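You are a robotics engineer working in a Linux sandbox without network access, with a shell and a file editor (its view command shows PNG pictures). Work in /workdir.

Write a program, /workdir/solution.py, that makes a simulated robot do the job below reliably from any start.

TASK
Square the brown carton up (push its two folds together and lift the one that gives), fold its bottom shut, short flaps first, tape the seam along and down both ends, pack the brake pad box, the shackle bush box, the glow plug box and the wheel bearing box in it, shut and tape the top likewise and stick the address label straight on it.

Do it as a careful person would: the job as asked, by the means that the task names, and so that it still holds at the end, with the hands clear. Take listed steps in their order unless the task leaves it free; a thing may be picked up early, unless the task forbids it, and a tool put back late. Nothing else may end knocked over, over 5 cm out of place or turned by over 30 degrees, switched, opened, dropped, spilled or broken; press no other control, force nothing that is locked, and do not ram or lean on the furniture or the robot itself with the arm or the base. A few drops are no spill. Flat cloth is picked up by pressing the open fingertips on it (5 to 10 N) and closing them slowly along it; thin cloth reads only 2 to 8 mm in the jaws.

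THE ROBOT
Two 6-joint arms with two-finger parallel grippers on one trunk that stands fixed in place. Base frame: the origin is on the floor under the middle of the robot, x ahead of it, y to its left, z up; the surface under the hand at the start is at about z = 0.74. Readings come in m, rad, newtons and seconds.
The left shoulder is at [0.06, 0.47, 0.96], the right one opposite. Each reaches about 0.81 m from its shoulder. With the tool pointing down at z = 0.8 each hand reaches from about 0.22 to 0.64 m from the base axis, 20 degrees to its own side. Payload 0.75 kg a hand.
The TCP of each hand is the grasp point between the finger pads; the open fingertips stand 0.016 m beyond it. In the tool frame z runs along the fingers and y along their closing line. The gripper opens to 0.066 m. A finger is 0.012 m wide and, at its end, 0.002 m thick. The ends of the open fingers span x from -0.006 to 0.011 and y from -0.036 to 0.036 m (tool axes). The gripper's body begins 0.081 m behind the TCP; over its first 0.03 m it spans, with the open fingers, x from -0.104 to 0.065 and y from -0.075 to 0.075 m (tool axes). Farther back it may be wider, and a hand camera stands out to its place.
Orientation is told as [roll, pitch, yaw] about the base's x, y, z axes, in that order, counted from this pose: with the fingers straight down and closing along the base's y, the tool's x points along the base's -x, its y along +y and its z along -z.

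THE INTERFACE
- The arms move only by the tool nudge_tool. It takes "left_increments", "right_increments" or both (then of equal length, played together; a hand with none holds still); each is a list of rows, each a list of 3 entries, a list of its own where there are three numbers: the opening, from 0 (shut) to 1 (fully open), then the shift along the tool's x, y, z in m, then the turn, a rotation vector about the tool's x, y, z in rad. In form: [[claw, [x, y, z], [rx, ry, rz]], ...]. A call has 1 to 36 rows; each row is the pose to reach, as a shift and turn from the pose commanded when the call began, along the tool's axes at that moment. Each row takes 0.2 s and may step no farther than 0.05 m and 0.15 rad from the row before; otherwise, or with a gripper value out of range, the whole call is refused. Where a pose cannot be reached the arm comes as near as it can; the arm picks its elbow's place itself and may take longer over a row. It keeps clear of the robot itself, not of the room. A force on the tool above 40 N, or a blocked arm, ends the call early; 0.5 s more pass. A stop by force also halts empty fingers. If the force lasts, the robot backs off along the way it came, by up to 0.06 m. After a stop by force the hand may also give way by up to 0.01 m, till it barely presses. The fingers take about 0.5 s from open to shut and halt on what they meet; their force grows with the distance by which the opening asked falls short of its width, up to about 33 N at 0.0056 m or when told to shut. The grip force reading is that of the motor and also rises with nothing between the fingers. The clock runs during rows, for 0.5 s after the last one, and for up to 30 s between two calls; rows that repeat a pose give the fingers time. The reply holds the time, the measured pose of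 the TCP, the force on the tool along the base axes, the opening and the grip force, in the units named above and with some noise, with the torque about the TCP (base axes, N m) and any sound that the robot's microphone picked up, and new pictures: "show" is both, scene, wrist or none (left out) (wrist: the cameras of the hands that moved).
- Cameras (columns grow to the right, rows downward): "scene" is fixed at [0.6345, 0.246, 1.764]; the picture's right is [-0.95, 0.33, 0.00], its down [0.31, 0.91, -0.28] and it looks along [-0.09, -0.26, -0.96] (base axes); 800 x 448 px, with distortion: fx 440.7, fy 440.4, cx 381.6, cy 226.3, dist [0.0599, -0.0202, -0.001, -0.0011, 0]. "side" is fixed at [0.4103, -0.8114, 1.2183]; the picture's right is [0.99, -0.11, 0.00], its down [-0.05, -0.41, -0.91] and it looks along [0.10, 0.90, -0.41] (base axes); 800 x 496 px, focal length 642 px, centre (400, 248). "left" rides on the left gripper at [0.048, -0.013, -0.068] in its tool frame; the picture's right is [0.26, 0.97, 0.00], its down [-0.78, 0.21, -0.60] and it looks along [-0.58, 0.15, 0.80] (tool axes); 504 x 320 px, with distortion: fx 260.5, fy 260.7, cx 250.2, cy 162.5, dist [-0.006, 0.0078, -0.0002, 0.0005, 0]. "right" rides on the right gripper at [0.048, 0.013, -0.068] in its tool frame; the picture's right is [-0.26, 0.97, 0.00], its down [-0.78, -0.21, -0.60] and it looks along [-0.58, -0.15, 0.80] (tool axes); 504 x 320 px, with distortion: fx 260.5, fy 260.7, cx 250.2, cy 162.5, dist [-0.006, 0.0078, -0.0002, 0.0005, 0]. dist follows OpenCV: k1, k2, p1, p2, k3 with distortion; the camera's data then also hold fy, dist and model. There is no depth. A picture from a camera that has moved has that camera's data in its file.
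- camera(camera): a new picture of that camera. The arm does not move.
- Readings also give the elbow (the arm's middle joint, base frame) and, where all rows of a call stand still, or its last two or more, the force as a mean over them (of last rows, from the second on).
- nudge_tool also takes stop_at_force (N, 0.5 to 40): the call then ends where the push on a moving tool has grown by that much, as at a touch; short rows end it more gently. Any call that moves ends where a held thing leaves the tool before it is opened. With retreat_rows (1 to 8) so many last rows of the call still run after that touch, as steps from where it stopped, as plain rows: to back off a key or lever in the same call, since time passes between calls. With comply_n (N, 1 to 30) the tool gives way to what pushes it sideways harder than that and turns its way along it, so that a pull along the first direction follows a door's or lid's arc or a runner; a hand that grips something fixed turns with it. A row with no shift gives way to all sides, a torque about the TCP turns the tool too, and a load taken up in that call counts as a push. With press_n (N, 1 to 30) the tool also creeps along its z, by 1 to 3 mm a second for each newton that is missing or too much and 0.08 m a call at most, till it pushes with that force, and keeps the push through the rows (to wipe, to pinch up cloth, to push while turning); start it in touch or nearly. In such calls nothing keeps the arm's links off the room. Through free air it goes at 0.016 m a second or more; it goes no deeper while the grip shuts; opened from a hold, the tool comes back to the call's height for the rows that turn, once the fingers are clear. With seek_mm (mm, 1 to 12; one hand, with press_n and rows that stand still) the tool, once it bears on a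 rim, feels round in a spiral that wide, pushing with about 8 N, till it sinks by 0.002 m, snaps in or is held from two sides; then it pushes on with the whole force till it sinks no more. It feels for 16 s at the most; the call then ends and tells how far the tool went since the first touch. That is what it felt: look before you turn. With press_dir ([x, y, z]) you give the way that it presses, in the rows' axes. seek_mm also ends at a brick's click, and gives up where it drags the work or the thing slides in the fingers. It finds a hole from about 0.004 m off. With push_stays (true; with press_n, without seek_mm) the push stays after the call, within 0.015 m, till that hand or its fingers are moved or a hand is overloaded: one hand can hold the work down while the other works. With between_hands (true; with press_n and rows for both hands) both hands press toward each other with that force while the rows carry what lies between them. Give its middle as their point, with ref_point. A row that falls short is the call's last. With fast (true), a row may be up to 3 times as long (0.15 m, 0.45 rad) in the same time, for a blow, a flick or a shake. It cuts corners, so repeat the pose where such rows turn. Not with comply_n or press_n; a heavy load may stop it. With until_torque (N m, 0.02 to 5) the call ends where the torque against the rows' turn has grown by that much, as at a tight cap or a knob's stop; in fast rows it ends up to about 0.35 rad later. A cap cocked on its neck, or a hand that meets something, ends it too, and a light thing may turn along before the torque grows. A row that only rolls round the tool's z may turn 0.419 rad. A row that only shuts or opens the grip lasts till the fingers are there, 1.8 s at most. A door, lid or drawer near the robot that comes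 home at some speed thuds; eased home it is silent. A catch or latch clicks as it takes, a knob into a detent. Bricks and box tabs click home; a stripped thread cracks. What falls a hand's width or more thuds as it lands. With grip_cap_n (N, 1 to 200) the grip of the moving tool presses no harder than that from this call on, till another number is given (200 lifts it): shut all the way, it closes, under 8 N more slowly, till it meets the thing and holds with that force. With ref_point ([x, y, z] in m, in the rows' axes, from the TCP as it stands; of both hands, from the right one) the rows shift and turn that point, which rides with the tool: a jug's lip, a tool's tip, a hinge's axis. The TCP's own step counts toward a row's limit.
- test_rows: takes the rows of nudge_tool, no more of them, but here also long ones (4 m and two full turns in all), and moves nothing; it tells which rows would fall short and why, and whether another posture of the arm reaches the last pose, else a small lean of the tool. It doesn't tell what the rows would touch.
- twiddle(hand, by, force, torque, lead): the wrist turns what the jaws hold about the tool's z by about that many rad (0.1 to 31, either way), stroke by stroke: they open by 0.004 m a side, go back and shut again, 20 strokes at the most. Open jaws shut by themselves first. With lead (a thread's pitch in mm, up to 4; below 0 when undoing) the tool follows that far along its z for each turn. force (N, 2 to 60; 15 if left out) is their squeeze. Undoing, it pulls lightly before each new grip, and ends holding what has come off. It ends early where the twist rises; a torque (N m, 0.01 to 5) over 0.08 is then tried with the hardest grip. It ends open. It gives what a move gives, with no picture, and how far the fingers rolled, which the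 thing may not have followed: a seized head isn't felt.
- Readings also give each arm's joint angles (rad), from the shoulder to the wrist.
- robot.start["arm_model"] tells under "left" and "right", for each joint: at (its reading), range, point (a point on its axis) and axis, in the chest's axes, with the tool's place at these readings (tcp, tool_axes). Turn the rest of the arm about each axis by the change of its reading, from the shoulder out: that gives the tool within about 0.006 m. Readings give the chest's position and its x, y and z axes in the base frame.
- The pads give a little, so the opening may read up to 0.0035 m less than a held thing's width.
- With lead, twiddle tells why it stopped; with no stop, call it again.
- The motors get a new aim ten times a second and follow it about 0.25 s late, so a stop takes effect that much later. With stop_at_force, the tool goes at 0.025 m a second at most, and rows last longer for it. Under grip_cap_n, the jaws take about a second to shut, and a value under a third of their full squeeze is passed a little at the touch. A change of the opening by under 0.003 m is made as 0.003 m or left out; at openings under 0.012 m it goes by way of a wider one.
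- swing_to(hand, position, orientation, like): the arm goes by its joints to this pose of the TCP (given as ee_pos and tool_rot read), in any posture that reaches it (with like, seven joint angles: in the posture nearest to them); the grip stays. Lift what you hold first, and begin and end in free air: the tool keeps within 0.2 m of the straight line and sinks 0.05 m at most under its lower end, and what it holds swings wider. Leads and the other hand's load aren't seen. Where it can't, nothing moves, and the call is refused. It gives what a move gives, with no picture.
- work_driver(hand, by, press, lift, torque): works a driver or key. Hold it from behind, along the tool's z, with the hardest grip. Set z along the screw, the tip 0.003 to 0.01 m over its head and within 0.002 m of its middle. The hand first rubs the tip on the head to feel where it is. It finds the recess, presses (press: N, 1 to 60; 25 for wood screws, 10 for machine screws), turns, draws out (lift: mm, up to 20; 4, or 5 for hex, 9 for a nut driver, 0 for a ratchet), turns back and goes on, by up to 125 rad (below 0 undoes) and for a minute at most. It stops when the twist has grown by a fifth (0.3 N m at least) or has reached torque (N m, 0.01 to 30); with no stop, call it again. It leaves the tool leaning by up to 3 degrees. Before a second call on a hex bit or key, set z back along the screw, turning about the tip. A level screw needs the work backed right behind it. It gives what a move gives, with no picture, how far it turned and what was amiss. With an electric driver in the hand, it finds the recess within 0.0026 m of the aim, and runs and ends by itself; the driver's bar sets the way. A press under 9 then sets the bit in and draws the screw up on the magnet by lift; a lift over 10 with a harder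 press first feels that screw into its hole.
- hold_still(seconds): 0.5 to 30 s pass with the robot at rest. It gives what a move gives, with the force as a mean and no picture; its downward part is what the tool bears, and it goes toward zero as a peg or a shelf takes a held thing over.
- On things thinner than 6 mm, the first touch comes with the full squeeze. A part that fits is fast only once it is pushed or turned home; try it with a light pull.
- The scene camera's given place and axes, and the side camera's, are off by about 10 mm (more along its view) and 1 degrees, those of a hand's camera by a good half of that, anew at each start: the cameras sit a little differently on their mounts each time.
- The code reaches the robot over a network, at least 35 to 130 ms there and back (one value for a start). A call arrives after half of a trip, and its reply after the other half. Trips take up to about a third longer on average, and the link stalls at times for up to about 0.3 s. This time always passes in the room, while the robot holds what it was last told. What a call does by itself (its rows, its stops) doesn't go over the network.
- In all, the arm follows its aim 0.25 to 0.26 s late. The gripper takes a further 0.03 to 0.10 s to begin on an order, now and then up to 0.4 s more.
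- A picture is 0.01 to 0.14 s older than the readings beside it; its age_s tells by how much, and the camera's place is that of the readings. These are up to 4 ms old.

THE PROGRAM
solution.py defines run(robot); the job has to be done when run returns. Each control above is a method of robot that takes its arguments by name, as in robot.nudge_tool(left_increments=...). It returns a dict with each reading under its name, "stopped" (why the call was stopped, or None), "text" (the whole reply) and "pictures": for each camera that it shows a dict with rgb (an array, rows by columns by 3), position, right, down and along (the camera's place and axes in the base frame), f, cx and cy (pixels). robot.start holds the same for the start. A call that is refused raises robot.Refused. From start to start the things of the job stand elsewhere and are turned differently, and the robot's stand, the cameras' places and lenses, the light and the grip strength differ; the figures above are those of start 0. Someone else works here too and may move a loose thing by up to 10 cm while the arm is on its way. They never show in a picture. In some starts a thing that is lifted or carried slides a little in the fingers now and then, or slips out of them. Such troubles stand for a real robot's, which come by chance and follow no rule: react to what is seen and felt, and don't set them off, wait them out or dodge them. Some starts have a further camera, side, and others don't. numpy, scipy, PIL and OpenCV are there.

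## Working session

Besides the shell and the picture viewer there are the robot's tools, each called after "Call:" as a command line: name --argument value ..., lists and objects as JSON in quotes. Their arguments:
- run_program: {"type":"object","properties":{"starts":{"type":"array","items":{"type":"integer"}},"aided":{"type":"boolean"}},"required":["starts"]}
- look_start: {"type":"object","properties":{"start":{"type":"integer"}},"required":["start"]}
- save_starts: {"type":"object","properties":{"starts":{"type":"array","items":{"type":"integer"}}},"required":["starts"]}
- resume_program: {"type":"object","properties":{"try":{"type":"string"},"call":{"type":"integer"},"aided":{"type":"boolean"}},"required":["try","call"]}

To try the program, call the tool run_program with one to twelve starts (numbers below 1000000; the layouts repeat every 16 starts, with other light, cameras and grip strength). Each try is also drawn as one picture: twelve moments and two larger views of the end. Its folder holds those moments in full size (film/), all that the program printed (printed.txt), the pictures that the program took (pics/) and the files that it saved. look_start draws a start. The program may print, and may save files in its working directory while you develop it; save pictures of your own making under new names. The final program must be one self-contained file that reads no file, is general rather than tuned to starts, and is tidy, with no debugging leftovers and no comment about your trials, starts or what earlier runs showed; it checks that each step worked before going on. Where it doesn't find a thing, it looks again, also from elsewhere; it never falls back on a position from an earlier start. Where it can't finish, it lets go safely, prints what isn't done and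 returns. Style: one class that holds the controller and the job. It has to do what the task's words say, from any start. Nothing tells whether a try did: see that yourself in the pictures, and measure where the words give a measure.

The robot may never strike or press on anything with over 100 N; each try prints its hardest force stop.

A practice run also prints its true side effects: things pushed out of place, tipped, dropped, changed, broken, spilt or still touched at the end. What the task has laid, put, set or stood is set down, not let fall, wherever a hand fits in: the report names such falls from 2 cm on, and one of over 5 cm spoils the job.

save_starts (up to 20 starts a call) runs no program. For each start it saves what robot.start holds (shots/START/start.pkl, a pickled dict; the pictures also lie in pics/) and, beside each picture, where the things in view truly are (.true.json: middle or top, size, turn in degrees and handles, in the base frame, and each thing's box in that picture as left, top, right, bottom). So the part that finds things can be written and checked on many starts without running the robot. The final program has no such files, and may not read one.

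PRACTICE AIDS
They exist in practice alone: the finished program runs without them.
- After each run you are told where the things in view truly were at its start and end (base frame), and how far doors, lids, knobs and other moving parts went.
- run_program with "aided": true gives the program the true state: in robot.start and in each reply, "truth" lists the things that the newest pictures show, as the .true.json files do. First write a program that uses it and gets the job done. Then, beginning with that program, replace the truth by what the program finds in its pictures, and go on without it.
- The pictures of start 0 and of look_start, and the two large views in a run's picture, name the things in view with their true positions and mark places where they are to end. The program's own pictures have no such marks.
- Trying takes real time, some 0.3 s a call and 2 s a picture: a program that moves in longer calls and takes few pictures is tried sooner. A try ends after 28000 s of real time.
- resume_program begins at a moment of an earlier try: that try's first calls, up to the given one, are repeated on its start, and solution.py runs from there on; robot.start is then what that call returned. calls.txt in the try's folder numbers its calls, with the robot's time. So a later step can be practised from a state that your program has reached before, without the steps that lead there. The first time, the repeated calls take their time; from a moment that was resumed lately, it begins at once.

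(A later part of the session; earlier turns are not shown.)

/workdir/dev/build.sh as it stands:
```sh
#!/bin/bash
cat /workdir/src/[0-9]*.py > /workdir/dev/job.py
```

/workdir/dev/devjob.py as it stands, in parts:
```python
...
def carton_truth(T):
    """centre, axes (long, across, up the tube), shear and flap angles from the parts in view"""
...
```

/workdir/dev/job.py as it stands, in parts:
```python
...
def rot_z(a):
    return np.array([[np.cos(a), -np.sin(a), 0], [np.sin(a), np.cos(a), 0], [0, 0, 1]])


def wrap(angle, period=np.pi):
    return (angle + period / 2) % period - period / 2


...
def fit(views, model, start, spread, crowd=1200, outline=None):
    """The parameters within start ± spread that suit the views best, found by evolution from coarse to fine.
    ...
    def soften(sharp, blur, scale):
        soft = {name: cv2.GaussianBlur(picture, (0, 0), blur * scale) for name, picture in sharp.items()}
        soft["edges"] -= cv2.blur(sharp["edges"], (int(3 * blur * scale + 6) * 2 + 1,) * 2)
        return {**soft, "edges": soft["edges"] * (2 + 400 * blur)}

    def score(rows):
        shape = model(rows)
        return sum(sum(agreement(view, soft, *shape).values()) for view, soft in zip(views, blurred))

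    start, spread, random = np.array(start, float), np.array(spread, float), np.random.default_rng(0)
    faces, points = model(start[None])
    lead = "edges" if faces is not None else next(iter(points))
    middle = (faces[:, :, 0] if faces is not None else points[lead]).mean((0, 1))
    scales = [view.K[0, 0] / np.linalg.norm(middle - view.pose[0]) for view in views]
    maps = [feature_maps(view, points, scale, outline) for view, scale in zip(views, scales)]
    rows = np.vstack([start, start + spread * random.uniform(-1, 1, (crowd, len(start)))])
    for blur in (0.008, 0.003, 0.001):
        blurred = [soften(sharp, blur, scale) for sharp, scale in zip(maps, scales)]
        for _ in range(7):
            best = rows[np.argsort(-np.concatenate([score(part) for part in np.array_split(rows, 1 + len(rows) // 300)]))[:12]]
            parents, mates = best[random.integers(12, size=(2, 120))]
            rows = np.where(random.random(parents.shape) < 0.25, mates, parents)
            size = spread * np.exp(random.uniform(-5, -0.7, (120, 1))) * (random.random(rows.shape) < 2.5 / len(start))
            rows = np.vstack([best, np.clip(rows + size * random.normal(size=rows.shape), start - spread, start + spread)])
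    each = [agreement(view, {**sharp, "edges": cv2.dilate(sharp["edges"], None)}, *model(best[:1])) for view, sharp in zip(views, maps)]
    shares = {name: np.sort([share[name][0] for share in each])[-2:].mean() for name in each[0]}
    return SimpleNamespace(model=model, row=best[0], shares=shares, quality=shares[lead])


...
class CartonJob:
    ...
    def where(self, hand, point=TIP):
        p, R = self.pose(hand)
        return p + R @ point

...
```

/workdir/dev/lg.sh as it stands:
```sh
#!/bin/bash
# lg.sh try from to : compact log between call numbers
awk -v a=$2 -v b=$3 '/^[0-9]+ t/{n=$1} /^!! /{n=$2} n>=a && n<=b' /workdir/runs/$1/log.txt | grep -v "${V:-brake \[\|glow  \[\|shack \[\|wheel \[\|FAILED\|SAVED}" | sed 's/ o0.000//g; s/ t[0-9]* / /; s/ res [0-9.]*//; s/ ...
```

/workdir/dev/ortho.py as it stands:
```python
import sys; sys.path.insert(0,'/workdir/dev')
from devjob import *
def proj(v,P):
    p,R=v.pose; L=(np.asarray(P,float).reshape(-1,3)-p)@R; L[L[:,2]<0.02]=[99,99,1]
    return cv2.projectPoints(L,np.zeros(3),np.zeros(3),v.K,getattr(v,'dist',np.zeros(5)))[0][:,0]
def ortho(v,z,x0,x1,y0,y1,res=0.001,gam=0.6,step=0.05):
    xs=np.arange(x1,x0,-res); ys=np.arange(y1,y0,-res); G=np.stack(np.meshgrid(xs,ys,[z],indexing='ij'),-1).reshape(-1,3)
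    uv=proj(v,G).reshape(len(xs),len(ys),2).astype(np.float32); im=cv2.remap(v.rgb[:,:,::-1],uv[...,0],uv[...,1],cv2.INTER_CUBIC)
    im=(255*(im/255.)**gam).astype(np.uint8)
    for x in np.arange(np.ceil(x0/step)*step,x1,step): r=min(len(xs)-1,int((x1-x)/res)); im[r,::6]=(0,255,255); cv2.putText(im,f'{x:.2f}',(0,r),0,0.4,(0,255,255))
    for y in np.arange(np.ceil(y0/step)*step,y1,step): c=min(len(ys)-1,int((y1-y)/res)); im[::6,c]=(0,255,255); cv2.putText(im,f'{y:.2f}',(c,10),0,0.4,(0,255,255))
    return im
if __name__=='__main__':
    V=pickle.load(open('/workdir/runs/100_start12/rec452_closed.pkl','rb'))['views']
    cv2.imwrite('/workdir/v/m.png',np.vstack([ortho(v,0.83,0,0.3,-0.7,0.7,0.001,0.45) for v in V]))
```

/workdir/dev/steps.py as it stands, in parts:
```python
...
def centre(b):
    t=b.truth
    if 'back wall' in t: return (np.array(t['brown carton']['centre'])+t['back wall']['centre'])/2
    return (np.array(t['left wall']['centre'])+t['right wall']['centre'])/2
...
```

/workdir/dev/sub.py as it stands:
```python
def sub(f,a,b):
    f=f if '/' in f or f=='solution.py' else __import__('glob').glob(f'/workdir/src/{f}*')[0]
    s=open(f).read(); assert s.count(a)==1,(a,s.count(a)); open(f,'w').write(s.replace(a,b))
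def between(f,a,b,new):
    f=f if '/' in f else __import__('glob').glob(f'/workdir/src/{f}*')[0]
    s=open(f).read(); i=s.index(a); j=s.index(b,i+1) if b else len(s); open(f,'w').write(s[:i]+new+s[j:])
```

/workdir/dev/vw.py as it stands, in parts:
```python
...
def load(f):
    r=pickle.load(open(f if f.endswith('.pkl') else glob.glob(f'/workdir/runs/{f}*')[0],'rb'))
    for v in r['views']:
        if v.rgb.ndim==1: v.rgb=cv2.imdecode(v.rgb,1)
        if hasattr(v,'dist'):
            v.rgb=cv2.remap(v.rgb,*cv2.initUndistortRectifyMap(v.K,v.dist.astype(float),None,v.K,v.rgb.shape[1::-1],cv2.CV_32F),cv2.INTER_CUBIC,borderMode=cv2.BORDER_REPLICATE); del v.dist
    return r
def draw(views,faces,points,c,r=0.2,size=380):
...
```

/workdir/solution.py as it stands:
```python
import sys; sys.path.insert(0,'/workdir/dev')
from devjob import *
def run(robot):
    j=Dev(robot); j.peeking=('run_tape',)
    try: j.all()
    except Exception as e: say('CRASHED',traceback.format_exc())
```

```bash
cd /workdir; W=200 bash dev/lg.sh 126_start71 70 112; grep -n "^8[0-3]\b" runs/126_start71/calls.txt | cut -c1-700
```

```text
70 open_flat l:[.469,.007,.755] e[13,9,2] F[-5,9,7] r:[.454,-.265,.907] e[-1,8,9] F[2,5,8]
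71 open_flat l:[.457,.037,.952] e[1,0,0] F[1,0,-2] r:[.457,-.293,.997] e[2,0,-1] F[-1,0,-4]
73 park l:[.376,.145,1.123] e[0,1,-4] F[4,-3,0] o.066 r:[.378,-.408,1.129] e[-1,0,0] F[5,1,2] o.066
 ~ find_lying lying_carton 4 [ .426 -.266] 1 q.40 err -32 -88 6.5 shear 2/92
 ~ find_lying lying_carton 4 [ .455 -.179] -6 q.87 err -3 -1 -.5 shear 94/92
== 2 stand the carton on its top
 ~ find_lying lying_carton 4 [ .426 -.266] 1 q.40 err -32 -88 6.5 shear 2/92
 ~ find_lying lying_carton 4 [ .455 -.179] -6 q.87 err -3 -1 -.5 shear 94/92
78 stand_up r:[.293,-.158,.96] e[-1,-1,-1] F[0,1,2] o.066
 ~ confirm lying_carton 2 [ .456 -.183] -6 q.60 err -2 -5 -.2 shear 94/92
 ~ confirm lying_carton 2 [ .455 -.183] -7 q.61 err -3 -5 -1.2 shear 94/92
!! 81 stand_up None right hand out of reach, approached as far as the arm can: row 5 (row 5: the arm would meet the robot's body; short by .004 m and .0 rad)
PRINT stand the carton on its top: a move ended early: out of reach
WITHDRAW 82
 carton [ .458 -.176 .819] long [-.1 -1. . ] up [ 1. -.1 -. ] shear 91.5 bb=-0 fb=0 lb=-0 rb=-0 bt=-0 lt=-0 rt=-0
85 withdraw l:[.375,.145,1.125] e[0,2,-2] F[1,-1,1] o.066
86 withdraw l:[.375,.151,1.15] e[-1,0,-1] F[-6,4,-5] o.066
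87 withdraw r:[.293,-.157,.893] e[0,0,0] F[-1,1,-1] o.066
88 withdraw r:[.268,-.154,1.019] e[0,1,-1] F[0,-1,-3] o.066
89 park l:[.376,.145,1.127] e[0,1,0] F[6,-5,4] o.066 r:[.379,-.408,1.128] e[0,0,0] F[-1,1,-3] o.066
 ~ find_carton standing_carton 4 [ .406 -.158] 85 q.55 err -53 17 .4 shear 91/92 flaps 86/? 99/-0 -12/? 30/-0
 ~ find_carton standing_carton 4 [ .406 -.159] 86 q.48 err -52 17 1.5 shear 90/92 flaps -59/? 101/-0 -13/? 30/-0
94 look_round l:[.274,.045,1.179] e[0,0,-1] F[-3,8,-7] o.066 r:[.513,-.305,1.178] e[1,-2,-1] F[-9,-3,-8] o.066
98 park l:[.376,.143,1.126] e[1,-1,-1] F[5,-6,4] o.066 r:[.38,-.407,1.128] e[1,1,-1] F[6,0,3] o.066
 ~ find_carton standing_carton 7 [ .407 -.163] 85 q.54 err -55 -1 -5.2 shear 93/92 flaps 81/? 99/-0 -11/? 102/-0
 ~ find_carton standing_carton 7 [ .406 -.163] 84 q.60 err -55 -1 -6.7 shear 95/92 flaps 94/? -15/-0 19/? 106/-0
99 look_round l:[.479,.069,1.177] e[2,0,0] F[-7,6,-4] o.066 r:[.306,-.32,1.18] e[0,0,0] F[1,0,-3] o.066
103 park l:[.376,.143,1.126] e[1,-1,-1] F[6,-5,3] o.066 r:[.38,-.408,1.129] e[2,0,0] F[1,1,3] o.066
 ~ find_carton standing_carton 10 [ .405 -.162] 85 q.63 err -57 -0 -5.3 shear 94/92 flaps 95/? 97/-0 -10/? 29/-0
 ~ find_carton standing_carton 10 [ .407 -.164] 84 q.61 err -55 -2 -6.4 shear 95/92 flaps 95/? 87/-0 41/? 109/-0
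104 look_round l:[.195,-.053,1.178] e[0,-2,-1] F[-2,8,-6] o.066 r:[.584,-.204,1.172] e[1,2,-2] F[-9,-5,-6] o.066
108 park l:[.377,.143,1.125] e[2,-1,-2] F[6,-6,4] o.066 r:[.378,-.407,1.128] e[0,1,-1] F[6,1,3] o.066
 ~ find_carton standing_carton 13 [ .406 -.163] 84 q.63 err -52 12 -.4 shear 95/92 flaps 95/? -15/-0 -1/? 95/-0
 ~ find_carton standing_carton 13 [ .486 -.169] 76 q.51 err 28 7 -8.8 shear 94/92 flaps 29/? -14/-0 94/? -4/-0
 ~ find_lying lying_carton 4 [ .426 -.288] -1 q.40 err -32 -111 4.9 shear 2/92
 ~ find_lying lying_carton 4 [ .455 -.181] -6 q.84 err -4 -4 -.9 shear 95/92
80:80 166.2 s camera
81:81 168.4 s nudge_tool
82:82 169.2 s swing_to
83:83 169.3 s camera
```

```bash
cd /workdir; grep -n "^==\|TRIES\|PRINT" runs/126_start65/log.txt | head -40; awk '/^== 8/{p=1} p' runs/126_start65/log.txt | grep "~" | cut -c1-170 | head -20
```

```text
1:== 0 look the table over
13:== 1 square the carton up
38:== 2 stand the carton on its top
51:== 3 fold the bottom's short flaps
77:== 4 turn the carton lengthwise
89:== 5 fold the bottom's long flaps
100:== 6 tape the bottom
358:TRIES 3
360:== 7 turn the carton over
380:== 8 spread the top's long flaps
413:TRIES 4
   ~ find_carton standing_carton 4 [ 0.37  -0.148] 2 q0.83 err 0 4 0.6 shear 89/90 flaps -2/0 0/-0 1/0 0/-0
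   ~ confirm standing_carton 3 [ 0.372 -0.148] 1 q0.74 err 2 3 0.4 shear 89/90 flaps -2/0 0/-0 1/0 0/-0
   ~ find_carton standing_carton 4 [ 0.368 -0.147] 2 q0.87 err 1 3 0.1 shear 90/90 flaps -3/-52 1/-0 -54/-54 -0/-0
   ~ find_carton standing_carton 4 [ 0.368 -0.148] 2 q0.89 err 1 2 -0.4 shear 90/90 flaps -55/-52 1/-0 -54/-54 -1/-0
   ~ confirm standing_carton 3 [ 0.368 -0.151] 2 q0.75 err 1 -0 0.1 shear 90/90 flaps -55/-52 1/-0 -54/-54 -1/-0
   ~ find_carton standing_carton 4 [ 0.371 -0.149] 2 q0.87 err 2 2 -0.4 shear 90/90 flaps -1/-56 2/-0 -56/-57 -2/-0
   ~ find_carton standing_carton 4 [ 0.371 -0.147] 2 q0.88 err 1 4 -0.6 shear 91/90 flaps -2/-56 1/-0 -56/-57 -2/-0
   ~ confirm standing_carton 3 [ 0.371 -0.15 ] 2 q0.72 err 2 1 -0.2 shear 91/90 flaps -2/-56 1/-0 -56/-57 -2/-0
   ~ find_carton standing_carton 4 [ 0.373 -0.148] 3 q0.86 err 2 3 0.3 shear 89/90 flaps -1/-58 1/-0 -58/-59 -1/-0
   ~ find_carton standing_carton 4 [ 0.372 -0.149] 2 q0.87 err 1 2 -0.2 shear 90/90 flaps -0/-58 0/-0 -59/-59 0/-0
   ~ confirm standing_carton 3 [ 0.376 -0.15 ] 1 q0.69 err 5 1 -1.2 shear 90/90 flaps -0/-58 0/-0 -59/-59 0/-0
   ~ find_carton standing_carton 4 [ 0.374 -0.15 ] 3 q0.87 err 1 3 0.1 shear 90/90 flaps -1/-59 0/-0 -60/-60 0/-0
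```

```bash
cd /workdir; ls runs/126_start65/ | grep rec | tail -8; cat dev/vw.py; f=$(ls runs/126_start65/rec*standing* | tail -1); python3 dev/vw.py 126_start65/$(basename $f | cut -d_ -f1)
```

```text
rec418_standing_carton.pkl
rec427_standing_carton.pkl
rec432_standing_carton.pkl
rec441_standing_carton.pkl
rec446_standing_carton.pkl
rec455_standing_carton.pkl
rec460_standing_carton.pkl
rec469_standing_carton.pkl
import sys; sys.path.insert(0,'/workdir/dev')
from ortho import *
def load(f):
    r=pickle.load(open(f if f.endswith('.pkl') else glob.glob(f'/workdir/runs/{f}*')[0],'rb'))
    for v in r['views']:
        if v.rgb.ndim==1: v.rgb=cv2.imdecode(v.rgb,1)
        if hasattr(v,'dist'):
            v.rgb=cv2.remap(v.rgb,*cv2.initUndistortRectifyMap(v.K,v.dist.astype(float),None,v.K,v.rgb.shape[1::-1],cv2.CV_32F),cv2.INTER_CUBIC,borderMode=cv2.BORDER_REPLICATE); del v.dist
    return r
def draw(views,faces,points,c,r=0.2,size=380):
    row=[]
    for v in views:
        A=around(v,c,r,size); im=cv2.warpAffine(v.rgb[:,:,::-1],A,(size,size),flags=cv2.INTER_CUBIC); im=(255*(im/255.)**0.75).astype(np.uint8)
        T=lambda P:((project(v,P)@A[:,:2].T+A[:,2]).clip(-2000,2000)*8).astype(np.int32)
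        if faces is not None:
            o,a,b=np.moveaxis(faces[0],1,0); S=np.vstack([o,o,o+a,o+b]); D=np.vstack([a,b,b,a]); P=(S[:,None]+np.linspace(0,1,14)[:,None]*D[:,None]).reshape(1,-1,3)
            for q in T(P[~hidden(v.pose[0],P,faces)]): cv2.circle(im,tuple(map(int,q)),6,(0,255,0),-1,16,3)
        for k,P in points.items():
            for q in T(P[0]): cv2.circle(im,tuple(map(int,q)),4,(255,255,0),-1,16,3)
        row.append(im)
    return np.hstack(row+[row[0]*0]*(4-len(row)))
def around(v,c,r,size=380):
    uv=proj(v,c)[0]; d=(np.asarray(c)-v.pose[0])@v.pose[1][:,2]; k=size/(2*r*v.K[0,0]/d)
    return np.array([[k,0,size/2-k*uv[0]],[0,k,size/2-k*uv[1]]])
if __name__=='__main__':
    rows=[]
    for f in sys.argv[1:]:
        r=load(f); c=carton_truth(r['truth']); c=c.centre if c else SPOT
        row=[cv2.warpAffine(v.rgb[:,:,::-1],around(v,c,0.23),(380,380),flags=cv2.INTER_CUBIC) for v in r['views']]
        rows.append(np.hstack(row+[row[0]*0]*(4-len(row))))
    cv2.imwrite('/workdir/v/m.png',np.vstack(rows))
```

```bash
cd /workdir; cat > dev/dr.py <<'E'
# dr.py try/recNNN ... : draws the recorded fit over its views
import sys; sys.path.insert(0,'/workdir/dev')
from vw import *
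rows=[]
for f in sys.argv[1:]:
    r=load(f); faces,points=r['model'](r['row'][None]); c=faces[0,:,0].mean(0) if faces is not None else next(iter(points.values()))[0].mean(0)
    if r['kind']=='standing_carton': c=np.r_[r['row'][:2],0.85]
    rows.append(draw(r['views'][:4],faces,points,c))
cv2.imwrite('/workdir/v/m.png',np.vstack(rows))
E
python3 dev/dr.py 126_start65/rec469
```

```text
(no output)
```

View /workdir/v/m.png

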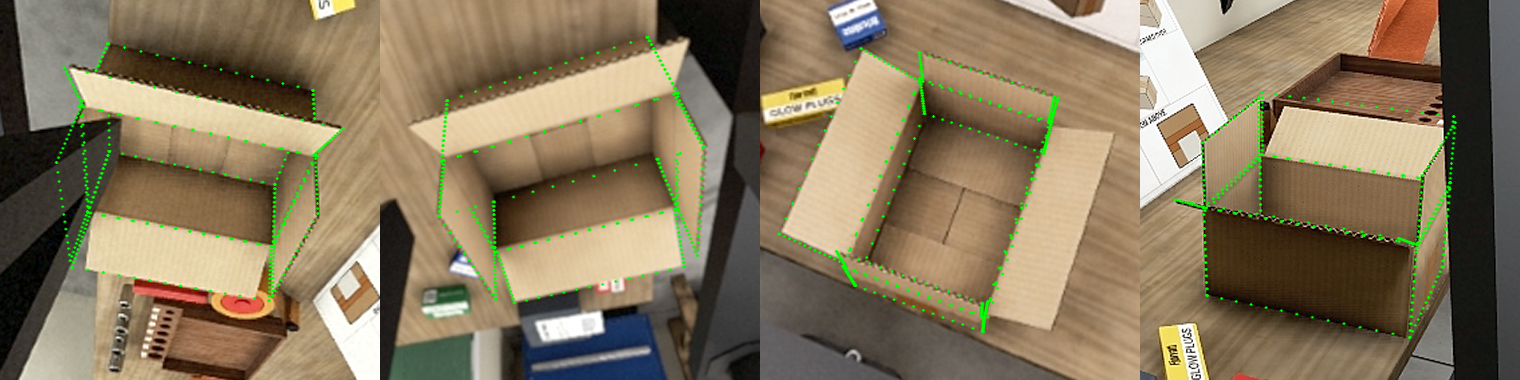

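```bash
cd /workdir; python3 - <<'E'
import sys; sys.path.insert(0,'dev')
from sub import *
sub('30','''        blurred = [soften(sharp, blur, scale) for sharp, scale in zip(maps, scales)]
        for _ in range(7):
            best = rows[np.argsort(-np.concatenate([score(part) for part in np.array_split(rows, 1 + len(rows) // 300)]))[:12]]
''','''        blurred = [soften(sharp, blur, scale) for sharp, scale in zip(maps, scales)]
        for generation in range(7):
            if generation in (2, 4) and len(start) > 4:  # each flap once through its whole swing
                sweeps = np.where(np.eye(len(start), dtype=bool)[4:], np.linspace(start - spread, start + spread, 33 + generation)[:, None], best[0])
                rows = np.vstack([rows[:60], *sweeps])
            best = rows[np.argsort(-np.concatenate([score(part) for part in np.array_split(rows, 1 + len(rows) // 300)]))[:12]]
''')
E
bash dev/build.sh; cat > dev/ev9.py <<'E'
import sys,time; sys.path.insert(0,'/workdir/dev')
from vw import *
import job
def flaps_true(r,row):
    c=carton_truth(r['truth']) or carton_truth(r['known']); e=c.R[:,0]; a=np.arctan2(e[1],e[0]); a=row[2]+wrap(a-row[2]); F=[]
    for d in (-Y,X,Y,-X):
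        g=[x for (w,k),(n,x) in c.flaps.items() if n@rot_z(a)@d>0.8 and (k=='top')==(c.R[2,2]>0)]; F.append(g[0] if g else np.nan)
    return np.r_[c.centre[:2],a],np.array(F)
fs=sorted(sum([glob.glob(f'/workdir/runs/{p}*standing*.pkl') for p in sys.argv[1:]],[]))
for f in fs:
    r=load(f)
    if r['spread'][4]==0 or len(r['views'])>4: continue
    T,F=flaps_true(r,r['row']); t=time.time(); g=job.fit(r['views'],r['model'],r['start'],r['spread'],1500)
    old=np.nan_to_num(np.degrees(r['row'][4:])-F); new=np.nan_to_num(np.degrees(g.row[4:])-F)
    if max(abs(old[::2]).max(),abs(new[::2]).max())>15 or (F[::2].max()<45 and max(abs(old).max(),abs(new).max())>15): print(f[-42:-20],'%.1fs q%.2f'%(time.time()-t,g.quality),'true',F.round(),'old',old.round(),'new',new.round(),(1e3*(g.row[:2]-T[:2])).round())
E
time python3 dev/ev9.py 126_start65/rec4 126_start64/rec3
```

```text
uns/126_start65/rec427 0.9s q0.88 true [-52.  -0. -54.  -0.] old [50.  1. -0. -0.] new [-3.  2.  0. -4.] [2. 3.]
uns/126_start65/rec441 0.9s q0.91 true [-56.  -0. -57.  -0.] old [54.  2.  1. -2.] new [-2. -1.  0. -1.] [1. 2.]
uns/126_start65/rec455 1.0s q0.91 true [-58.  -0. -59.  -0.] old [57.  1.  1. -1.] new [-4.  1. -0. -1.] [1. 3.]
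uns/126_start65/rec469 0.9s q0.89 true [-59.  -0. -60.  -0.] old [58.  0.  0.  0.] new [-1.  0. -1.  0.] [0. 2.]
real	0m9.936s
user	0m9.518s
sys	0m0.505s
```

```bash
cd /workdir; for t in 64 65 66; do echo == $t; awk '/^[0-9]+ t.*run_tape/{c=$1} /roller \[/ && /along/ && !/~/{match($0,/along [-0-9]+ left [-0-9]+ up [-0-9]+/); s=substr($0,RSTART,RLENGTH); gsub(/along |left |up /,"",s); gsub(/ /,",",s); printf "%s ", s} /~tape/{print ""; print $0} /held_gun/{print ""; print $0}' runs/126_start$t/log.txt | grep -v "^$" | cut -c1-220; done
```

```text
== 64
37,-2,80 
   ~ measure_gun held_gun 2 [-0.01 -0.03] 51 q0.65 roller [ 0.433 -0.14   1.011] d 51.0
140,10,-60 123,19,-68 103,23,1 81,14,-1 57,12,-1 -96,-7,-2 -162,4,-14 -128,-1,-58 -129,-2,-77 -129,-4,-74 -134,-0,-65 -192,7,5 
   ~tape [0.6, 0.7, 0.7, 0.7, 0.6, 0.6, 0.6, 0.6, 0.6, 0.7, 0.1] views [0.7, 0.6, 0.7, 0.6, 0.7, 0.1, 0.7]
33,2,82 
   ~ measure_gun held_gun 2 [-0.015 -0.031] 51 q0.65 roller [ 0.433 -0.133  1.015] d 51.2
136,4,-56 124,12,-63 96,12,6 72,4,-0 50,3,-1 -105,-9,-3 -165,-2,-11 -128,-4,-48 -128,-6,-68 -129,-8,-69 -134,-7,-65 -199,-4,8 
   ~tape [0.7, 0.7, 0.7, 0.7, 0.6, 0.6, 0.6, 0.6, 0.6, 0.7, 0.7] views [0.7, 0.6, 0.7, 0.6, 0.8, 0.1, 0.8]
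   ~tape [nan, nan] views [nan, nan, nan, nan, nan, nan, nan]
   ~tape [0.6, 0.6] views [nan, nan, 0.6, nan, 0.5, nan, 0.6]
   ~tape [-0.0, -0.0, -0.0, -0.0, -0.0] views [0.0, 0.0, -0.1, -0.1]
37,-3,86 
   ~ measure_gun held_gun 2 [-0.013 -0.034] 51 q0.53 roller [ 0.458 -0.143  0.943] d 50.5
135,3,-50 123,6,-60 96,15,8 71,8,-1 49,5,-1 -102,-9,-2 -162,4,-9 -129,-3,-57 -128,-4,-74 -130,-8,-74 -136,-2,-65 -194,5,6 
   ~tape [0.7, 0.7, 0.7, 0.7, 0.7, 0.7, 0.6, 0.6, 0.6, 0.6, 0.7] views [0.8, 0.6, 0.8, 0.7, 0.8, 0.2, 0.8]
   ~tape [nan, nan] views [nan, nan, nan, nan, nan, nan, nan]
   ~tape [0.5, 0.6] views [nan, nan, 0.6, nan, nan, nan, 0.6]
== 65
38,3,81 
   ~ measure_gun held_gun 2 [-0.013 -0.028] 51 q0.67 roller [ 0.423 -0.14   1.011] d 51.4
136,-3,-53 123,11,-62 99,15,6 74,5,-1 51,0,-1 -107,-12,-2 -166,4,-6 -130,-1,-48 -129,-5,-68 -131,-4,-66 -134,-5,-63 -198,-1,14 
   ~tape [0.6, 0.6, 0.6, 0.6, 0.6, 0.6, 0.6, 0.6, 0.6, 0.6, 0.0] views [0.7, 0.5, 0.5, 0.6, 0.7, 0.3, 0.6]
34,9,79 
   ~ measure_gun held_gun 2 [-0.012 -0.028] 53 q0.59 roller [ 0.425 -0.129  1.01 ] d 53.5
137,2,-54 124,14,-64 101,18,5 76,9,-0 53,4,-1 -105,-6,-1 -165,8,-7 -128,5,-48 -129,2,-69 -131,0,-68 -133,2,-64 -197,3,13 
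   ~tape [0.5, 0.5, 0.6, 0.5, 0.5, 0.5, 0.6, 0.6, 0.6, 0.6, 0.0] views [0.7, 0.5, 0.5, 0.6, 0.2, 0.5]
38,8,81 
   ~ measure_gun held_gun 2 [-0.013 -0.029] 53 q0.59 roller [ 0.427 -0.131  1.012] d 52.7
137,1,-54 124,13,-64 98,17,4 74,8,-1 54,3,-1 -107,-5,-2 -164,4,-3 -127,2,-48 -128,-2,-70 -131,-1,-67 -134,-1,-64 -197,2,12 
   ~tape [0.5, 0.5, 0.6, 0.5, 0.5, 0.5, 0.6, 0.6, 0.6, 0.6, 0.6] views [0.7, 0.6, 0.6, 0.7, 0.2, 0.6]
   ~tape [nan, nan] views [nan, nan, nan, nan, nan, nan]
   ~tape [nan, 0.8] views [nan, nan, nan, 0.8, nan, nan]
   ~tape [0.0, 0.0, -0.0, -0.0, 0.1] views [0.0, 0.0, 0.0, -0.0]
== 66
36,-6,86 
   ~ measure_gun held_gun 2 [-0.012 -0.034] 50 q0.66 roller [ 0.426 -0.15   1.014] d 50.2
136,4,-52 124,3,-59 99,15,9 73,5,-1 50,3,-1 -107,-6,-1 -160,-1,-1 -128,-6,-38 -129,-9,-62 -129,-11,-63 -135,-11,-60 -199,-3,13 
   ~tape [0.7, 0.7, 0.7, 0.6, 0.5, 0.5, 0.5, 0.5, 0.7, 0.7, 0.7] views [0.7, 0.6, 0.7, 0.6, 0.8, 0.3, 0.3]
   ~tape [nan, nan] views [nan, nan, nan, nan, nan, nan, nan]
   ~tape [0.4, 0.4] views [nan, nan, nan, nan, 0.4, nan, nan]
   ~tape [-0.0, -0.0, -0.0, 0.0, 0.1] views [0.0, 0.1, -0.1, 0.0]
38,-3,90 
   ~ measure_gun held_gun 2 [-0.014 -0.034] 51 q0.53 roller [ 0.431 -0.163  0.946] d 50.9
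136,-3,-50 125,1,-56 103,6,8 71,-2,-1 50,-3,-1 -131,-9,-16 -159,-2,1 -129,-6,-36 -127,-6,-57 -129,-7,-60 -134,-7,-58 -196,-6,15 
   ~tape [0.7, 0.7, 0.7, 0.6, 0.5, 0.5, 0.5, 0.5, 0.7, 0.6, 0.7] views [0.8, 0.6, 0.8, 0.7, 0.8, 0.3, 0.3]
   ~tape [0.3, 0.5] views [nan, nan, nan, nan, nan, 0.4, nan]
   ~tape [nan, 0.4] views [nan, nan, nan, nan, 0.4, nan, nan]
```

```bash
cd /workdir; awk '/^== 6/{p=1} p' runs/126_start65/log.txt | grep "run_tape\|roller" | head -26 | sed 's/ o0.022//' | cut -c1-190; ls runs/126_start65 | grep "rec2[0-9][0-9]"
```

```text
     roller [ 0.421 -0.14   1.012] along 38 left 3 up 81 lean 14 d 51.1 gx.y 0.014 hp [-0.014  0.    -0.028]
   ~ measure_gun held_gun 2 [-0.013 -0.028] 51 q0.67 roller [ 0.423 -0.14   1.011] d 51.4
181 t366 run_tape r:[0.384,-0.373,1.137] e[0,0,-1] F[6,1,-1]
182 t370 run_tape r:[0.569,-0.177,1.077] e[-2,0,-1] F[-10,-4,-8]
     roller [ 0.514 -0.171  0.877] along 136 left -3 up -53 lean -6 d 50.4 gx.y 0.019 hp [-0.015  0.001 -0.028]
184 t371 run_tape r:[0.548,-0.163,1.073] e[-9,10,-6] F[16,3,-1] o0.023 heard: rip
     roller [ 0.505 -0.154  0.868] along 123 left 11 up -62 lean -2 d 51.8 gx.y -0.097 hp [-0.013  0.006 -0.026]
186 t374 run_tape r:[0.514,-0.15,1.145] e[-10,14,-1] F[11,5,2] heard: rip
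     roller [ 0.483 -0.144  0.937] along 99 left 15 up 6 lean 1 d 51.8 gx.y 0.008 hp [-0.012  0.001 -0.026]
188 t378 run_tape r:[0.451,-0.142,1.14] e[-4,2,1] F[5,2,9] heard: snap, rip
     roller [ 0.456 -0.146  0.93 ] along 74 left 5 up -1 lean 11 d 52.2 gx.y 0.011 hp [-0.012  0.001 -0.027]
190 t379 run_tape r:[0.421,-0.134,1.138] e[-2,1,1] F[6,2,8] heard: rip
     roller [ 0.432 -0.144  0.93 ] along 51 left 0 up -1 lean 13 d 51.5 gx.y 0.005 hp [-0.012  0.001 -0.027]
198 t402 run_tape r:[0.16,-0.063,1.091] e[-3,-2,-10] F[1,-2,1] o0.023
     roller [ 0.278 -0.112  0.928] along -107 left -12 up -2 lean 47 d 51.1 gx.y -0.091 hp [-0.011  0.003 -0.03 ]
200 t405 run_tape r:[0.103,-0.044,1.088] e[-3,1,0] F[3,-5,-6]
     roller [ 0.225 -0.081  0.924] along -166 left 4 up -6 lean 46 d 53.8 gx.y 0.066 hp [-0.009 -0.004 -0.031]
202 t408 run_tape r:[0.129,-0.051,1.037] e[7,-2,0] F[-5,8,-4] o0.023 heard: rip
     roller [ 0.258 -0.096  0.882] along -130 left -1 up -48 lean 50 d 53.3 gx.y 0.133 hp [-0.009 -0.006 -0.031]
204 t409 run_tape r:[0.129,-0.053,1.018] e[8,-4,-1] F[-6,1,0] o0.023
     roller [ 0.258 -0.1    0.863] along -129 left -5 up -68 lean 50 d 52.7 gx.y 0.136 hp [-0.009 -0.006 -0.03 ]
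206 t412 run_tape r:[0.166,-0.062,1.048] e[8,-2,-3] F[-5,2,-8] o0.024 heard: snap
     roller [ 0.257 -0.099  0.864] along -131 left -4 up -66 lean 37 d 52.7 gx.y 0.137 hp [-0.009 -0.005 -0.03 ]
208 t414 run_tape r:[0.195,-0.07,1.066] e[5,-1,-2] F[-6,3,-6] o0.024
     roller [ 0.254 -0.098  0.867] along -134 left -5 up -63 lean 27 d 52.2 gx.y 0.140 hp [-0.009 -0.004 -0.029]
210 t418 run_tape r:[0.174,-0.063,1.152] e[0,1,-1] F[0,0,-7] o0.024
rec225_standing_carton.pkl
rec234_standing_carton.pkl
rec239_lying_gun.pkl
rec243_lying_gun.pkl
rec255_held_gun.pkl
```

```bash
cd /workdir; for t in 64 65 66; do echo == $t; grep "run_tape.*heard\|~tape \[0.[1-9], [^]]*,[^]]*,[^]]*,[^]]*," runs/126_start$t/log.txt | sed 's/ t[0-9]* run_tape.*heard:/ /; s/views.*//' | tr '\n' ';' | cut -c1-900; echo; done; python3 dev/vw.py 126_start65/rec225; ls runs/126_start65/p18*
```

```text
== 64
188  rip;200  rip;204  snap;   ~tape [0.6, 0.7, 0.7, 0.7, 0.6, 0.6, 0.6, 0.6, 0.6, 0.7, 0.1] ;258  rip;260  rip;262  rip;264  rip;276  rip;278  rip;280  snap;   ~tape [0.7, 0.7, 0.7, 0.7, 0.6, 0.6, 0.6, 0.6, 0.6, 0.7, 0.7] ;583  rip;585  rip;587  rip;589  rip, rip;601  rip;603  snap, rip;605  rip, snap;   ~tape [0.7, 0.7, 0.7, 0.7, 0.7, 0.7, 0.6, 0.6, 0.6, 0.6, 0.7] ;

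== 65
184  rip;186  rip;188  snap, rip;190  rip;202  rip;206  snap;   ~tape [0.6, 0.6, 0.6, 0.6, 0.6, 0.6, 0.6, 0.6, 0.6, 0.6, 0.0] ;263  rip;265  rip;267  snap, rip;269  rip;281  rip;283  rip;285  snap;   ~tape [0.5, 0.5, 0.6, 0.5, 0.5, 0.5, 0.6, 0.6, 0.6, 0.6, 0.0] ;341  rip;343  rip;345  rip;347  rip;359  rip;361  rip;363  snap;   ~tape [0.5, 0.5, 0.6, 0.5, 0.5, 0.5, 0.6, 0.6, 0.6, 0.6, 0.6] ;

== 66
219  rip;221  rip;223  rip;225  rip;237  rip;239  rip;241  snap;   ~tape [0.7, 0.7, 0.7, 0.6, 0.5, 0.5, 0.5, 0.5, 0.7, 0.7, 0.7] ;534  rip;536  rip, rip;538  rip;540  rip;552  rip;554  rip;556  snap;   ~tape [0.7, 0.7, 0.7, 0.6, 0.5, 0.5, 0.5, 0.5, 0.7, 0.6, 0.7] ;

runs/126_start65/p183_side.jpg
runs/126_start65/p185_side.jpg
runs/126_start65/p187_side.jpg
runs/126_start65/p189_side.jpg
```

View /workdir/v/m.png

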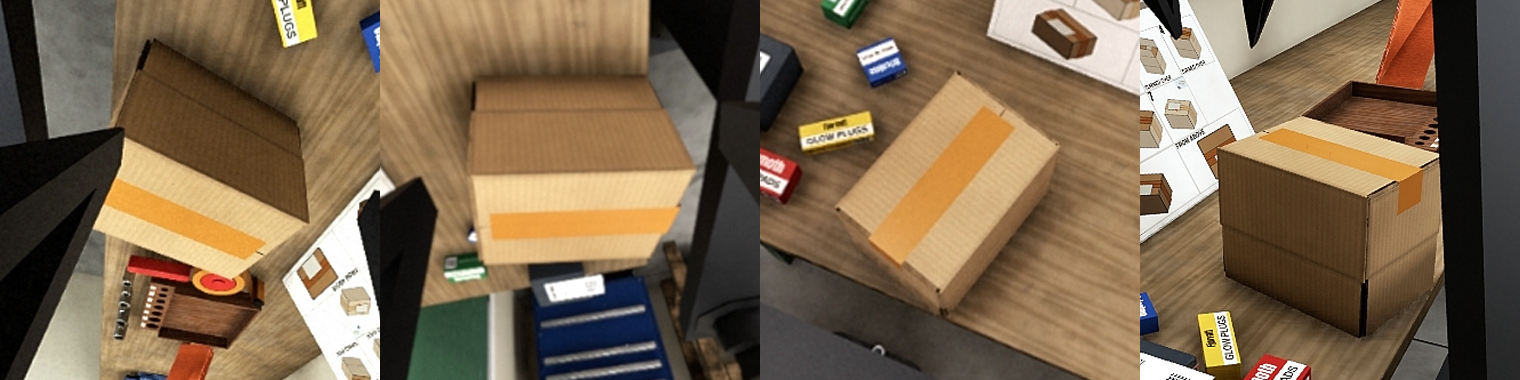

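```bash
cd /workdir; python3 - <<'E'
import cv2,numpy as np
R=[]
for s,ns in ((65,(183,185,187,189)),(65,(340,342,344,346)),(64,(183,185,187,189))):
    import glob
    row=[]
    for n in ns:
        f=[g for k in (0,-1,1) for g in glob.glob(f'runs/126_start{s}/p{n+k}_side.jpg')]
        im=cv2.imread(f[0]); row.append(cv2.resize(im[90:330,290:530],(380,380),interpolation=cv2.INTER_CUBIC))
    R.append(np.hstack(row))
cv2.imwrite('v/m.png',np.vstack(R))
E
```

```text
(no output)
```

View /workdir/v/m.png

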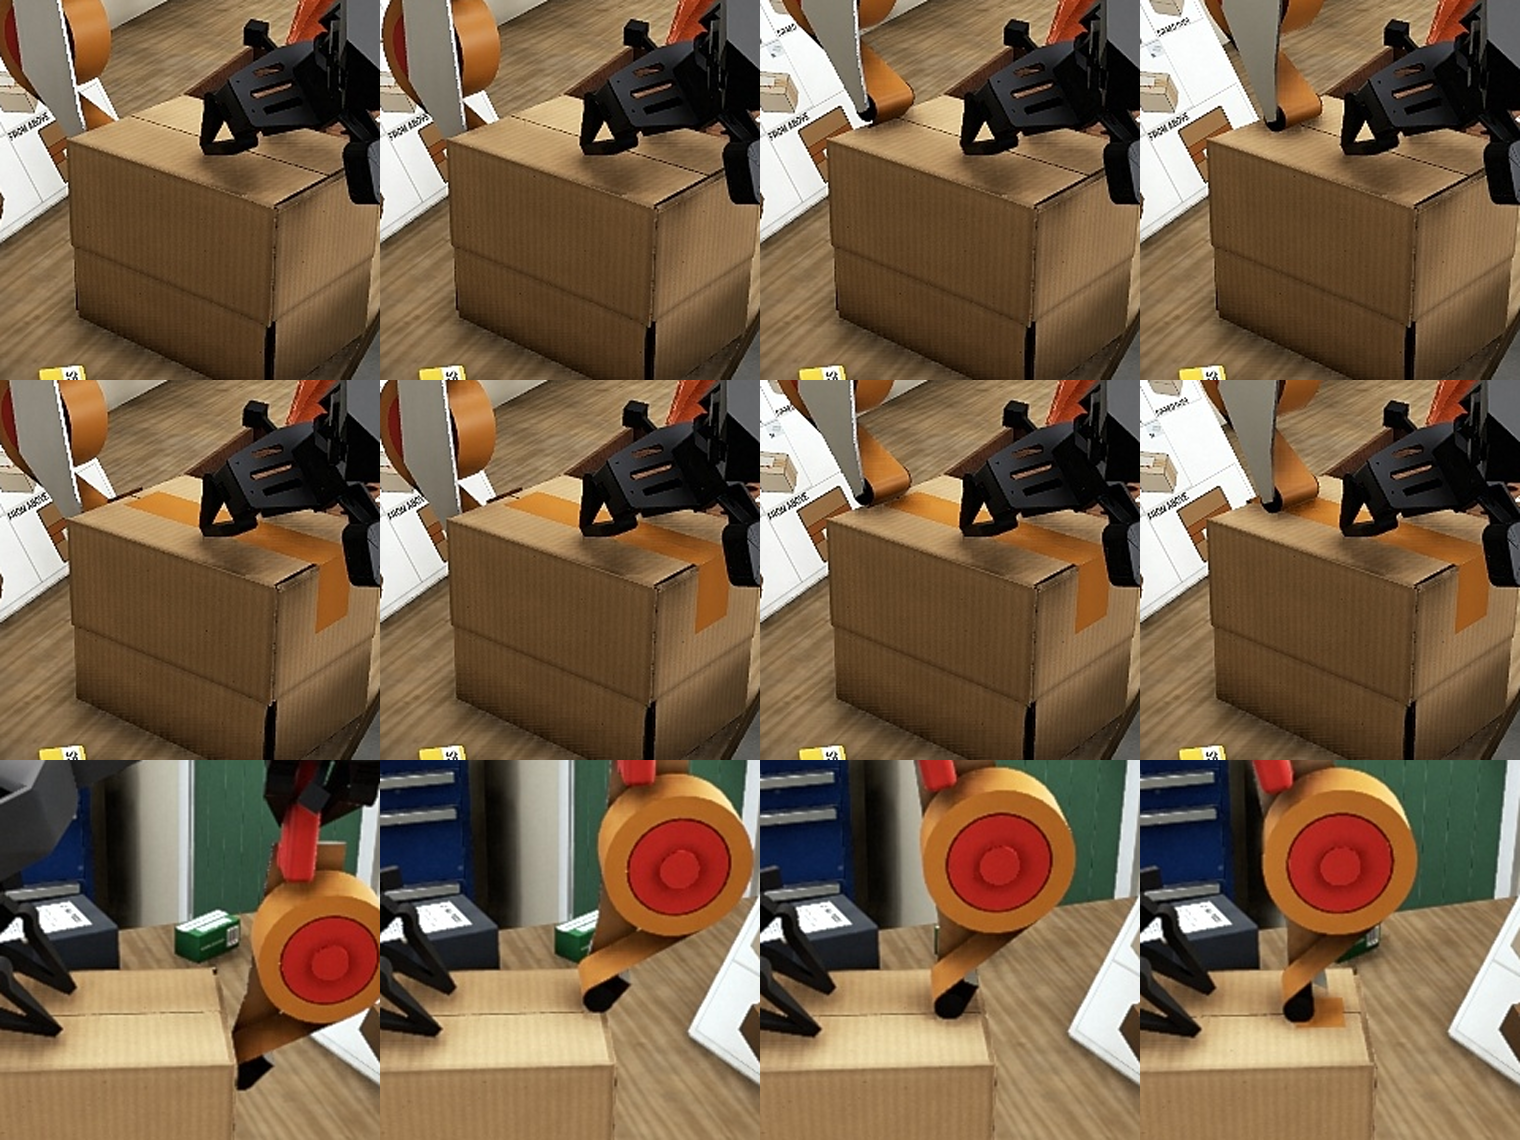

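```bash
cd /workdir; awk '/^== 3/{p=1} /^== 4/{p=0} p' runs/126_start66/log.txt | grep "~\|!!\|PRINT\|TRIES" | cut -c1-150; awk '/^== 10/{p=1} /^== 11/{p=0} p' runs/126_start66/log.txt | sed 's/ t[0-9]* / /; s/\([^0-9]\)0\./\1./g' | cut -c1-150 | head -50
```

```text
   ~ find_carton standing_carton 4 [ 0.383 -0.136] 91 q0.81 err 3 1 0.2 shear 90/90 flaps -0/-1 0/0 -0/0 1/-0
   ~ confirm standing_carton 3 [ 0.382 -0.136] 91 q0.77 err 2 1 0.9 shear 90/90 flaps -0/-1 0/0 -0/0 1/-0
   ~ find_carton standing_carton 4 [ 0.381 -0.135] 91 q0.83 err 2 2 0.4 shear 89/90 flaps -1/-1 53/54 -1/0 51/53
!! 108 crease stopped in row 3 (left hand): the held thing left the tool; the commanded pose is now the measured one stopped in row 3 (left hand): the
!! 109 crease stopped in row 2 (left hand): the held thing left the tool; the commanded pose is now the measured one stopped in row 2 (left hand): the
!! 116 crease stopped in row 2 (right hand): the held thing left the tool; the commanded pose is now the measured one stopped in row 2 (right hand): t
!! 117 crease stopped in row 3 (right hand): the held thing left the tool; the commanded pose is now the measured one stopped in row 3 (right hand): t
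!! 118 crease stopped in row 2 (right hand): the held thing left the tool; the commanded pose is now the measured one stopped in row 2 (right hand): t
   ~ find_carton standing_carton 4 [ 0.375 -0.131] 94 q0.82 err 1 2 0.0 shear 88/88 flaps -1/-1 82/86 0/0 -3/88
   ~ find_carton standing_carton 4 [ 0.376 -0.131] 94 q0.85 err 2 2 0.1 shear 88/88 flaps -1/-1 85/86 1/0 86/88
   ~ confirm standing_carton 3 [ 0.376 -0.131] 95 q0.87 err 1 2 0.5 shear 88/88 flaps -1/-1 85/86 1/0 86/88
   ~ find_carton standing_carton 4 [ 0.376 -0.131] 94 q0.86 err 1 2 0.0 shear 88/88 flaps -1/-1 83/86 2/0 86/88
!! 145 crease stopped in row 3 (left hand): the held thing left the tool; the commanded pose is now the measured one stopped in row 3 (left hand): the
!! 146 crease stopped in row 2 (left hand): the held thing left the tool; the commanded pose is now the measured one stopped in row 2 (left hand): the
!! 154 crease stopped in row 3 (right hand): the held thing left the tool; the commanded pose is now the measured one stopped in row 3 (right hand): t
!! 155 crease stopped in row 2 (right hand): the held thing left the tool; the commanded pose is now the measured one stopped in row 2 (right hand): t
   ~ find_carton standing_carton 4 [ 0.375 -0.128] 97 q0.85 err 3 3 -0.3 shear 88/88 flaps -0/-1 88/90 0/0 89/92
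TRIES 2
== 10 pack the brake pad box
317 pick l:[.329,.116,.899] e[0,1,-1] F[1,0,2] o.066
318 pick l:[.329,.116,.887] e[0,1,-1] F[0,0,2] o.066
   ~ pick brake 1 [.356 .123] 17 q.80 err 2 3 -.5 z.759 c.37
320 pick l:[.367,.122,.792] e[6,-2,22] F[-8,12,31] o.064
321 pick l:[.36,.126,.768] e[0,2,-2] F[0,-1,1] o.000
PRINT pack the brake pad box: the brake pad box is not in the jaws
WITHDRAW 321
     carton [ .383 -.24   .792] long [-1.   -.01 -.  ] up [-. -.  1.] shear 87.5 bb=90 rb=90 bt=-53 ft=-52 lt=-0 rt=-0 res .001
324 withdraw l:[.36,.127,.767] e[-1,2,-3] F[0,0,1] o.012
325 withdraw l:[.36,.126,1.02] e[-1,2,0] F[0,-1,-3] o.012
326 withdraw r:[.38,-.41,1.128] e[-1,1,4] F[1,1,-1] o.066
327 withdraw r:[.38,-.417,1.148] e[0,1,0] F[-5,0,-5] o.066
328 park l:[.378,.144,1.122] e[0,0,-1] F[0,-1,-3] o.066 r:[.38,-.411,1.125] e[0,-1,0] F[6,0,3] o.066
   ~ find_carton standing_carton 4 [ .385 -.238] 1 q.88 err 3 2 -.0 shear 93/88 flaps -53/-52 2/-0 -54/-53 0/-0
   ~ is_packed brake 4 [ .308 -.2  ] 166 q.48 err -23 -248 -33.0 z.759 c.00
   ~ find_box brake 4 [.333 .048] 20 q.70 err 2 0 1.5 z.759 c.33
   ~ find_box brake 4 [.332 .051] 19 q.73 err 1 3 .3 z.759 c.26
333 pick r:[.358,.058,.958] e[-1,0,-2] F[-6,-12,-3] o.060
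334 pick r:[.358,.058,.919] e[-1,-1,-4] F[2,4,3] o.060
   ~ pick brake 1 [.339 .045] 21 q.56 err 8 -3 2.1 z.759 c.44
PRINT pack the brake pad box: the brake pad box is not where it was
WITHDRAW 335
     carton [ .383 -.239  .792] long [-1.   -.01  .  ] up [. . 1.] shear 87.5 bb=90 rb=90 bt=-53 lt=-0 rt=-0 res .001
338 withdraw l:[.379,.144,1.126] e[0,0,3] F[1,-1,0] o.066
339 withdraw l:[.378,.15,1.146] e[0,0,-1] F[-7,5,-6] o.066
340 withdraw r:[.358,.057,.918] e[-2,-1,-5] F[-4,-7,0] o.066
341 withdraw r:[.356,.055,1.02] e[0,2,1] F[5,10,3] o.066
342 park l:[.379,.144,1.122] e[1,1,-1] F[7,-6,5] o.066 r:[.381,-.41,1.123] e[0,0,-2] F[7,1,2] o.066
   ~ find_carton standing_carton 4 [ .385 -.237] -0 q.89 err 2 3 -.8 shear 93/88 flaps -52/-52 1/-0 -53/-53 1/-0
   ~ is_packed brake 4 [ .31  -.197] 162 q.49 err -21 -245 -36.7 z.759 c.00
   ~ find_box brake 4 [.332 .049] 21 q.70 err 1 1 1.9 z.759 c.33
   ~ find_box brake 4 [.334 .051] 25 q.65 err 3 3 5.9 z.759 c.23
   ~ find_box brake 4 [ .276 -.03 ] 89 q.49 err -55 -78 70.3 z.759 c.13
347 look_round l:[.329,.272,1.072] e[0,0,-1] F[4,-4,2] o.066 r:[.562,-.073,1.068] e[-1,5,-3] F[-5,-4,-1] o.066
351 park l:[.378,.144,1.122] e[0,0,-1] F[-5,5,-4] o.066 r:[.381,-.411,1.123] e[1,0,-1] F[6,0,2] o.066
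   ~ find_box brake 7 [.333 .051] 20 q.85 err 2 3 1.0 z.759 c.54
352 pick r:[.303,.04,.958] e[-1,0,-2] F[-6,-12,-2] o.066
353 pick r:[.304,.039,.894] e[-1,-1,-2] F[0,0,2] o.066
   ~ pick brake 1 [.332 .05 ] 19 q.83 err 1 2 .2 z.759 c.54
355 pick r:[.337,.051,.777] e[0,-1,-1] F[1,2,2] o.066
356 pick r:[.336,.05,.773] e[-1,-2,-5] F[1,2,3] o.052
357 pick r:[.336,.049,.95] e[1,-1,-10] F[4,10,-5] o.052
358 set_down r:[.357,-.233,.955] e[0,-1,-5] F[5,5,-3] o.052
359 set_down r:[.356,-.235,.804] e[-2,-3,-2] F[1,1,-2] o.052
360 set_down r:[.356,-.235,.783] e[-1,-3,-2] F[0,0,-2] o.052
361 set_down r:[.357,-.235,.783] e[-1,-3,-2] F[1,1,1] o.061
362 set_down r:[.358,-.233,.961] e[1,-1,1] F[1,1,-2] o.061
363 park l:[.378,.142,1.122] e[0,-2,-1] F[-1,1,0] o.066 r:[.38,-.409,1.124] e[-1,2,0] F[0,0,-3] o.066
   ~ find_carton standing_carton 4 [ .385 -.237] 0 q.88 err 3 2 -.2 shear 93/88 flaps -53/-52 1/-0 -53/-53 0/-0
```

```bash
cd /workdir; ls runs/126_start66 | grep "3[12][0-9]_"; python3 - <<'E'
import sys; sys.path.insert(0,'dev')
from vw import *
r=load('126_start66/rec319'); 
for n,t in r['truth'].items():
    if 'carton' not in n: print(n,t.get('centre'),t.get('yaw'),t.get('size'))
r2=load('126_start66/rec332')
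print()
for n,t in r2['truth'].items():
    if n in BOXES or 'label' in n: print(n,t.get('centre'),t.get('yaw'),t.get('size'))
a=r['views'][0].rgb[:,:,::-1]; b=cv2.imread(glob.glob('runs/126_start66/p32*scene.jpg')[0]); c=cv2.imread(glob.glob('runs/126_start66/p32*side.jpg')[0])
f=lambda im:cv2.resize(im,(int(im.shape[1]*400/im.shape[0]),400))
cv2.imwrite('v/m.png',np.hstack([f(a),f(b[100:400,250:650]),f(c[100:400,200:600])]))
E
```

```text
p323_scene.jpg
p323_side.jpg
rec316_standing_carton.pkl
rec319_brake.pkl
brake pad box [0.354, 0.12, 0.759] 17.0 [0.1, 0.052, 0.038]
shackle bush box [0.574, 0.118, 0.76] 49.0 [0.08, 0.044, 0.04]
glow plug box [0.703, 0.2, 0.752] 140.0 [0.1, 0.036, 0.024]
wheel bearing box [0.458, 0.099, 0.751] -80.0 [0.056, 0.056, 0.022]
address label [0.413, 0.263, 0.815] -80.0 [0.076, 0.114, 0.0]
label feeder [0.439, 0.267, 0.777] -80.0 [0.12, 0.118, 0.075]
red tape gun [0.464, -0.44, 0.769] -6.0 [0.307, 0.125, 0.058]

brake pad box [0.331, 0.048, 0.759] 19.0 [0.1, 0.052, 0.038]
shackle bush box [0.574, 0.118, 0.76] 49.0 [0.08, 0.044, 0.04]
glow plug box [0.703, 0.2, 0.752] 140.0 [0.1, 0.036, 0.024]
wheel bearing box [0.458, 0.099, 0.751] -80.0 [0.056, 0.056, 0.022]
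address label [0.413, 0.263, 0.815] -80.0 [0.076, 0.114, 0.0]
label feeder [0.439, 0.267, 0.777] -80.0 [0.12, 0.118, 0.075]
```

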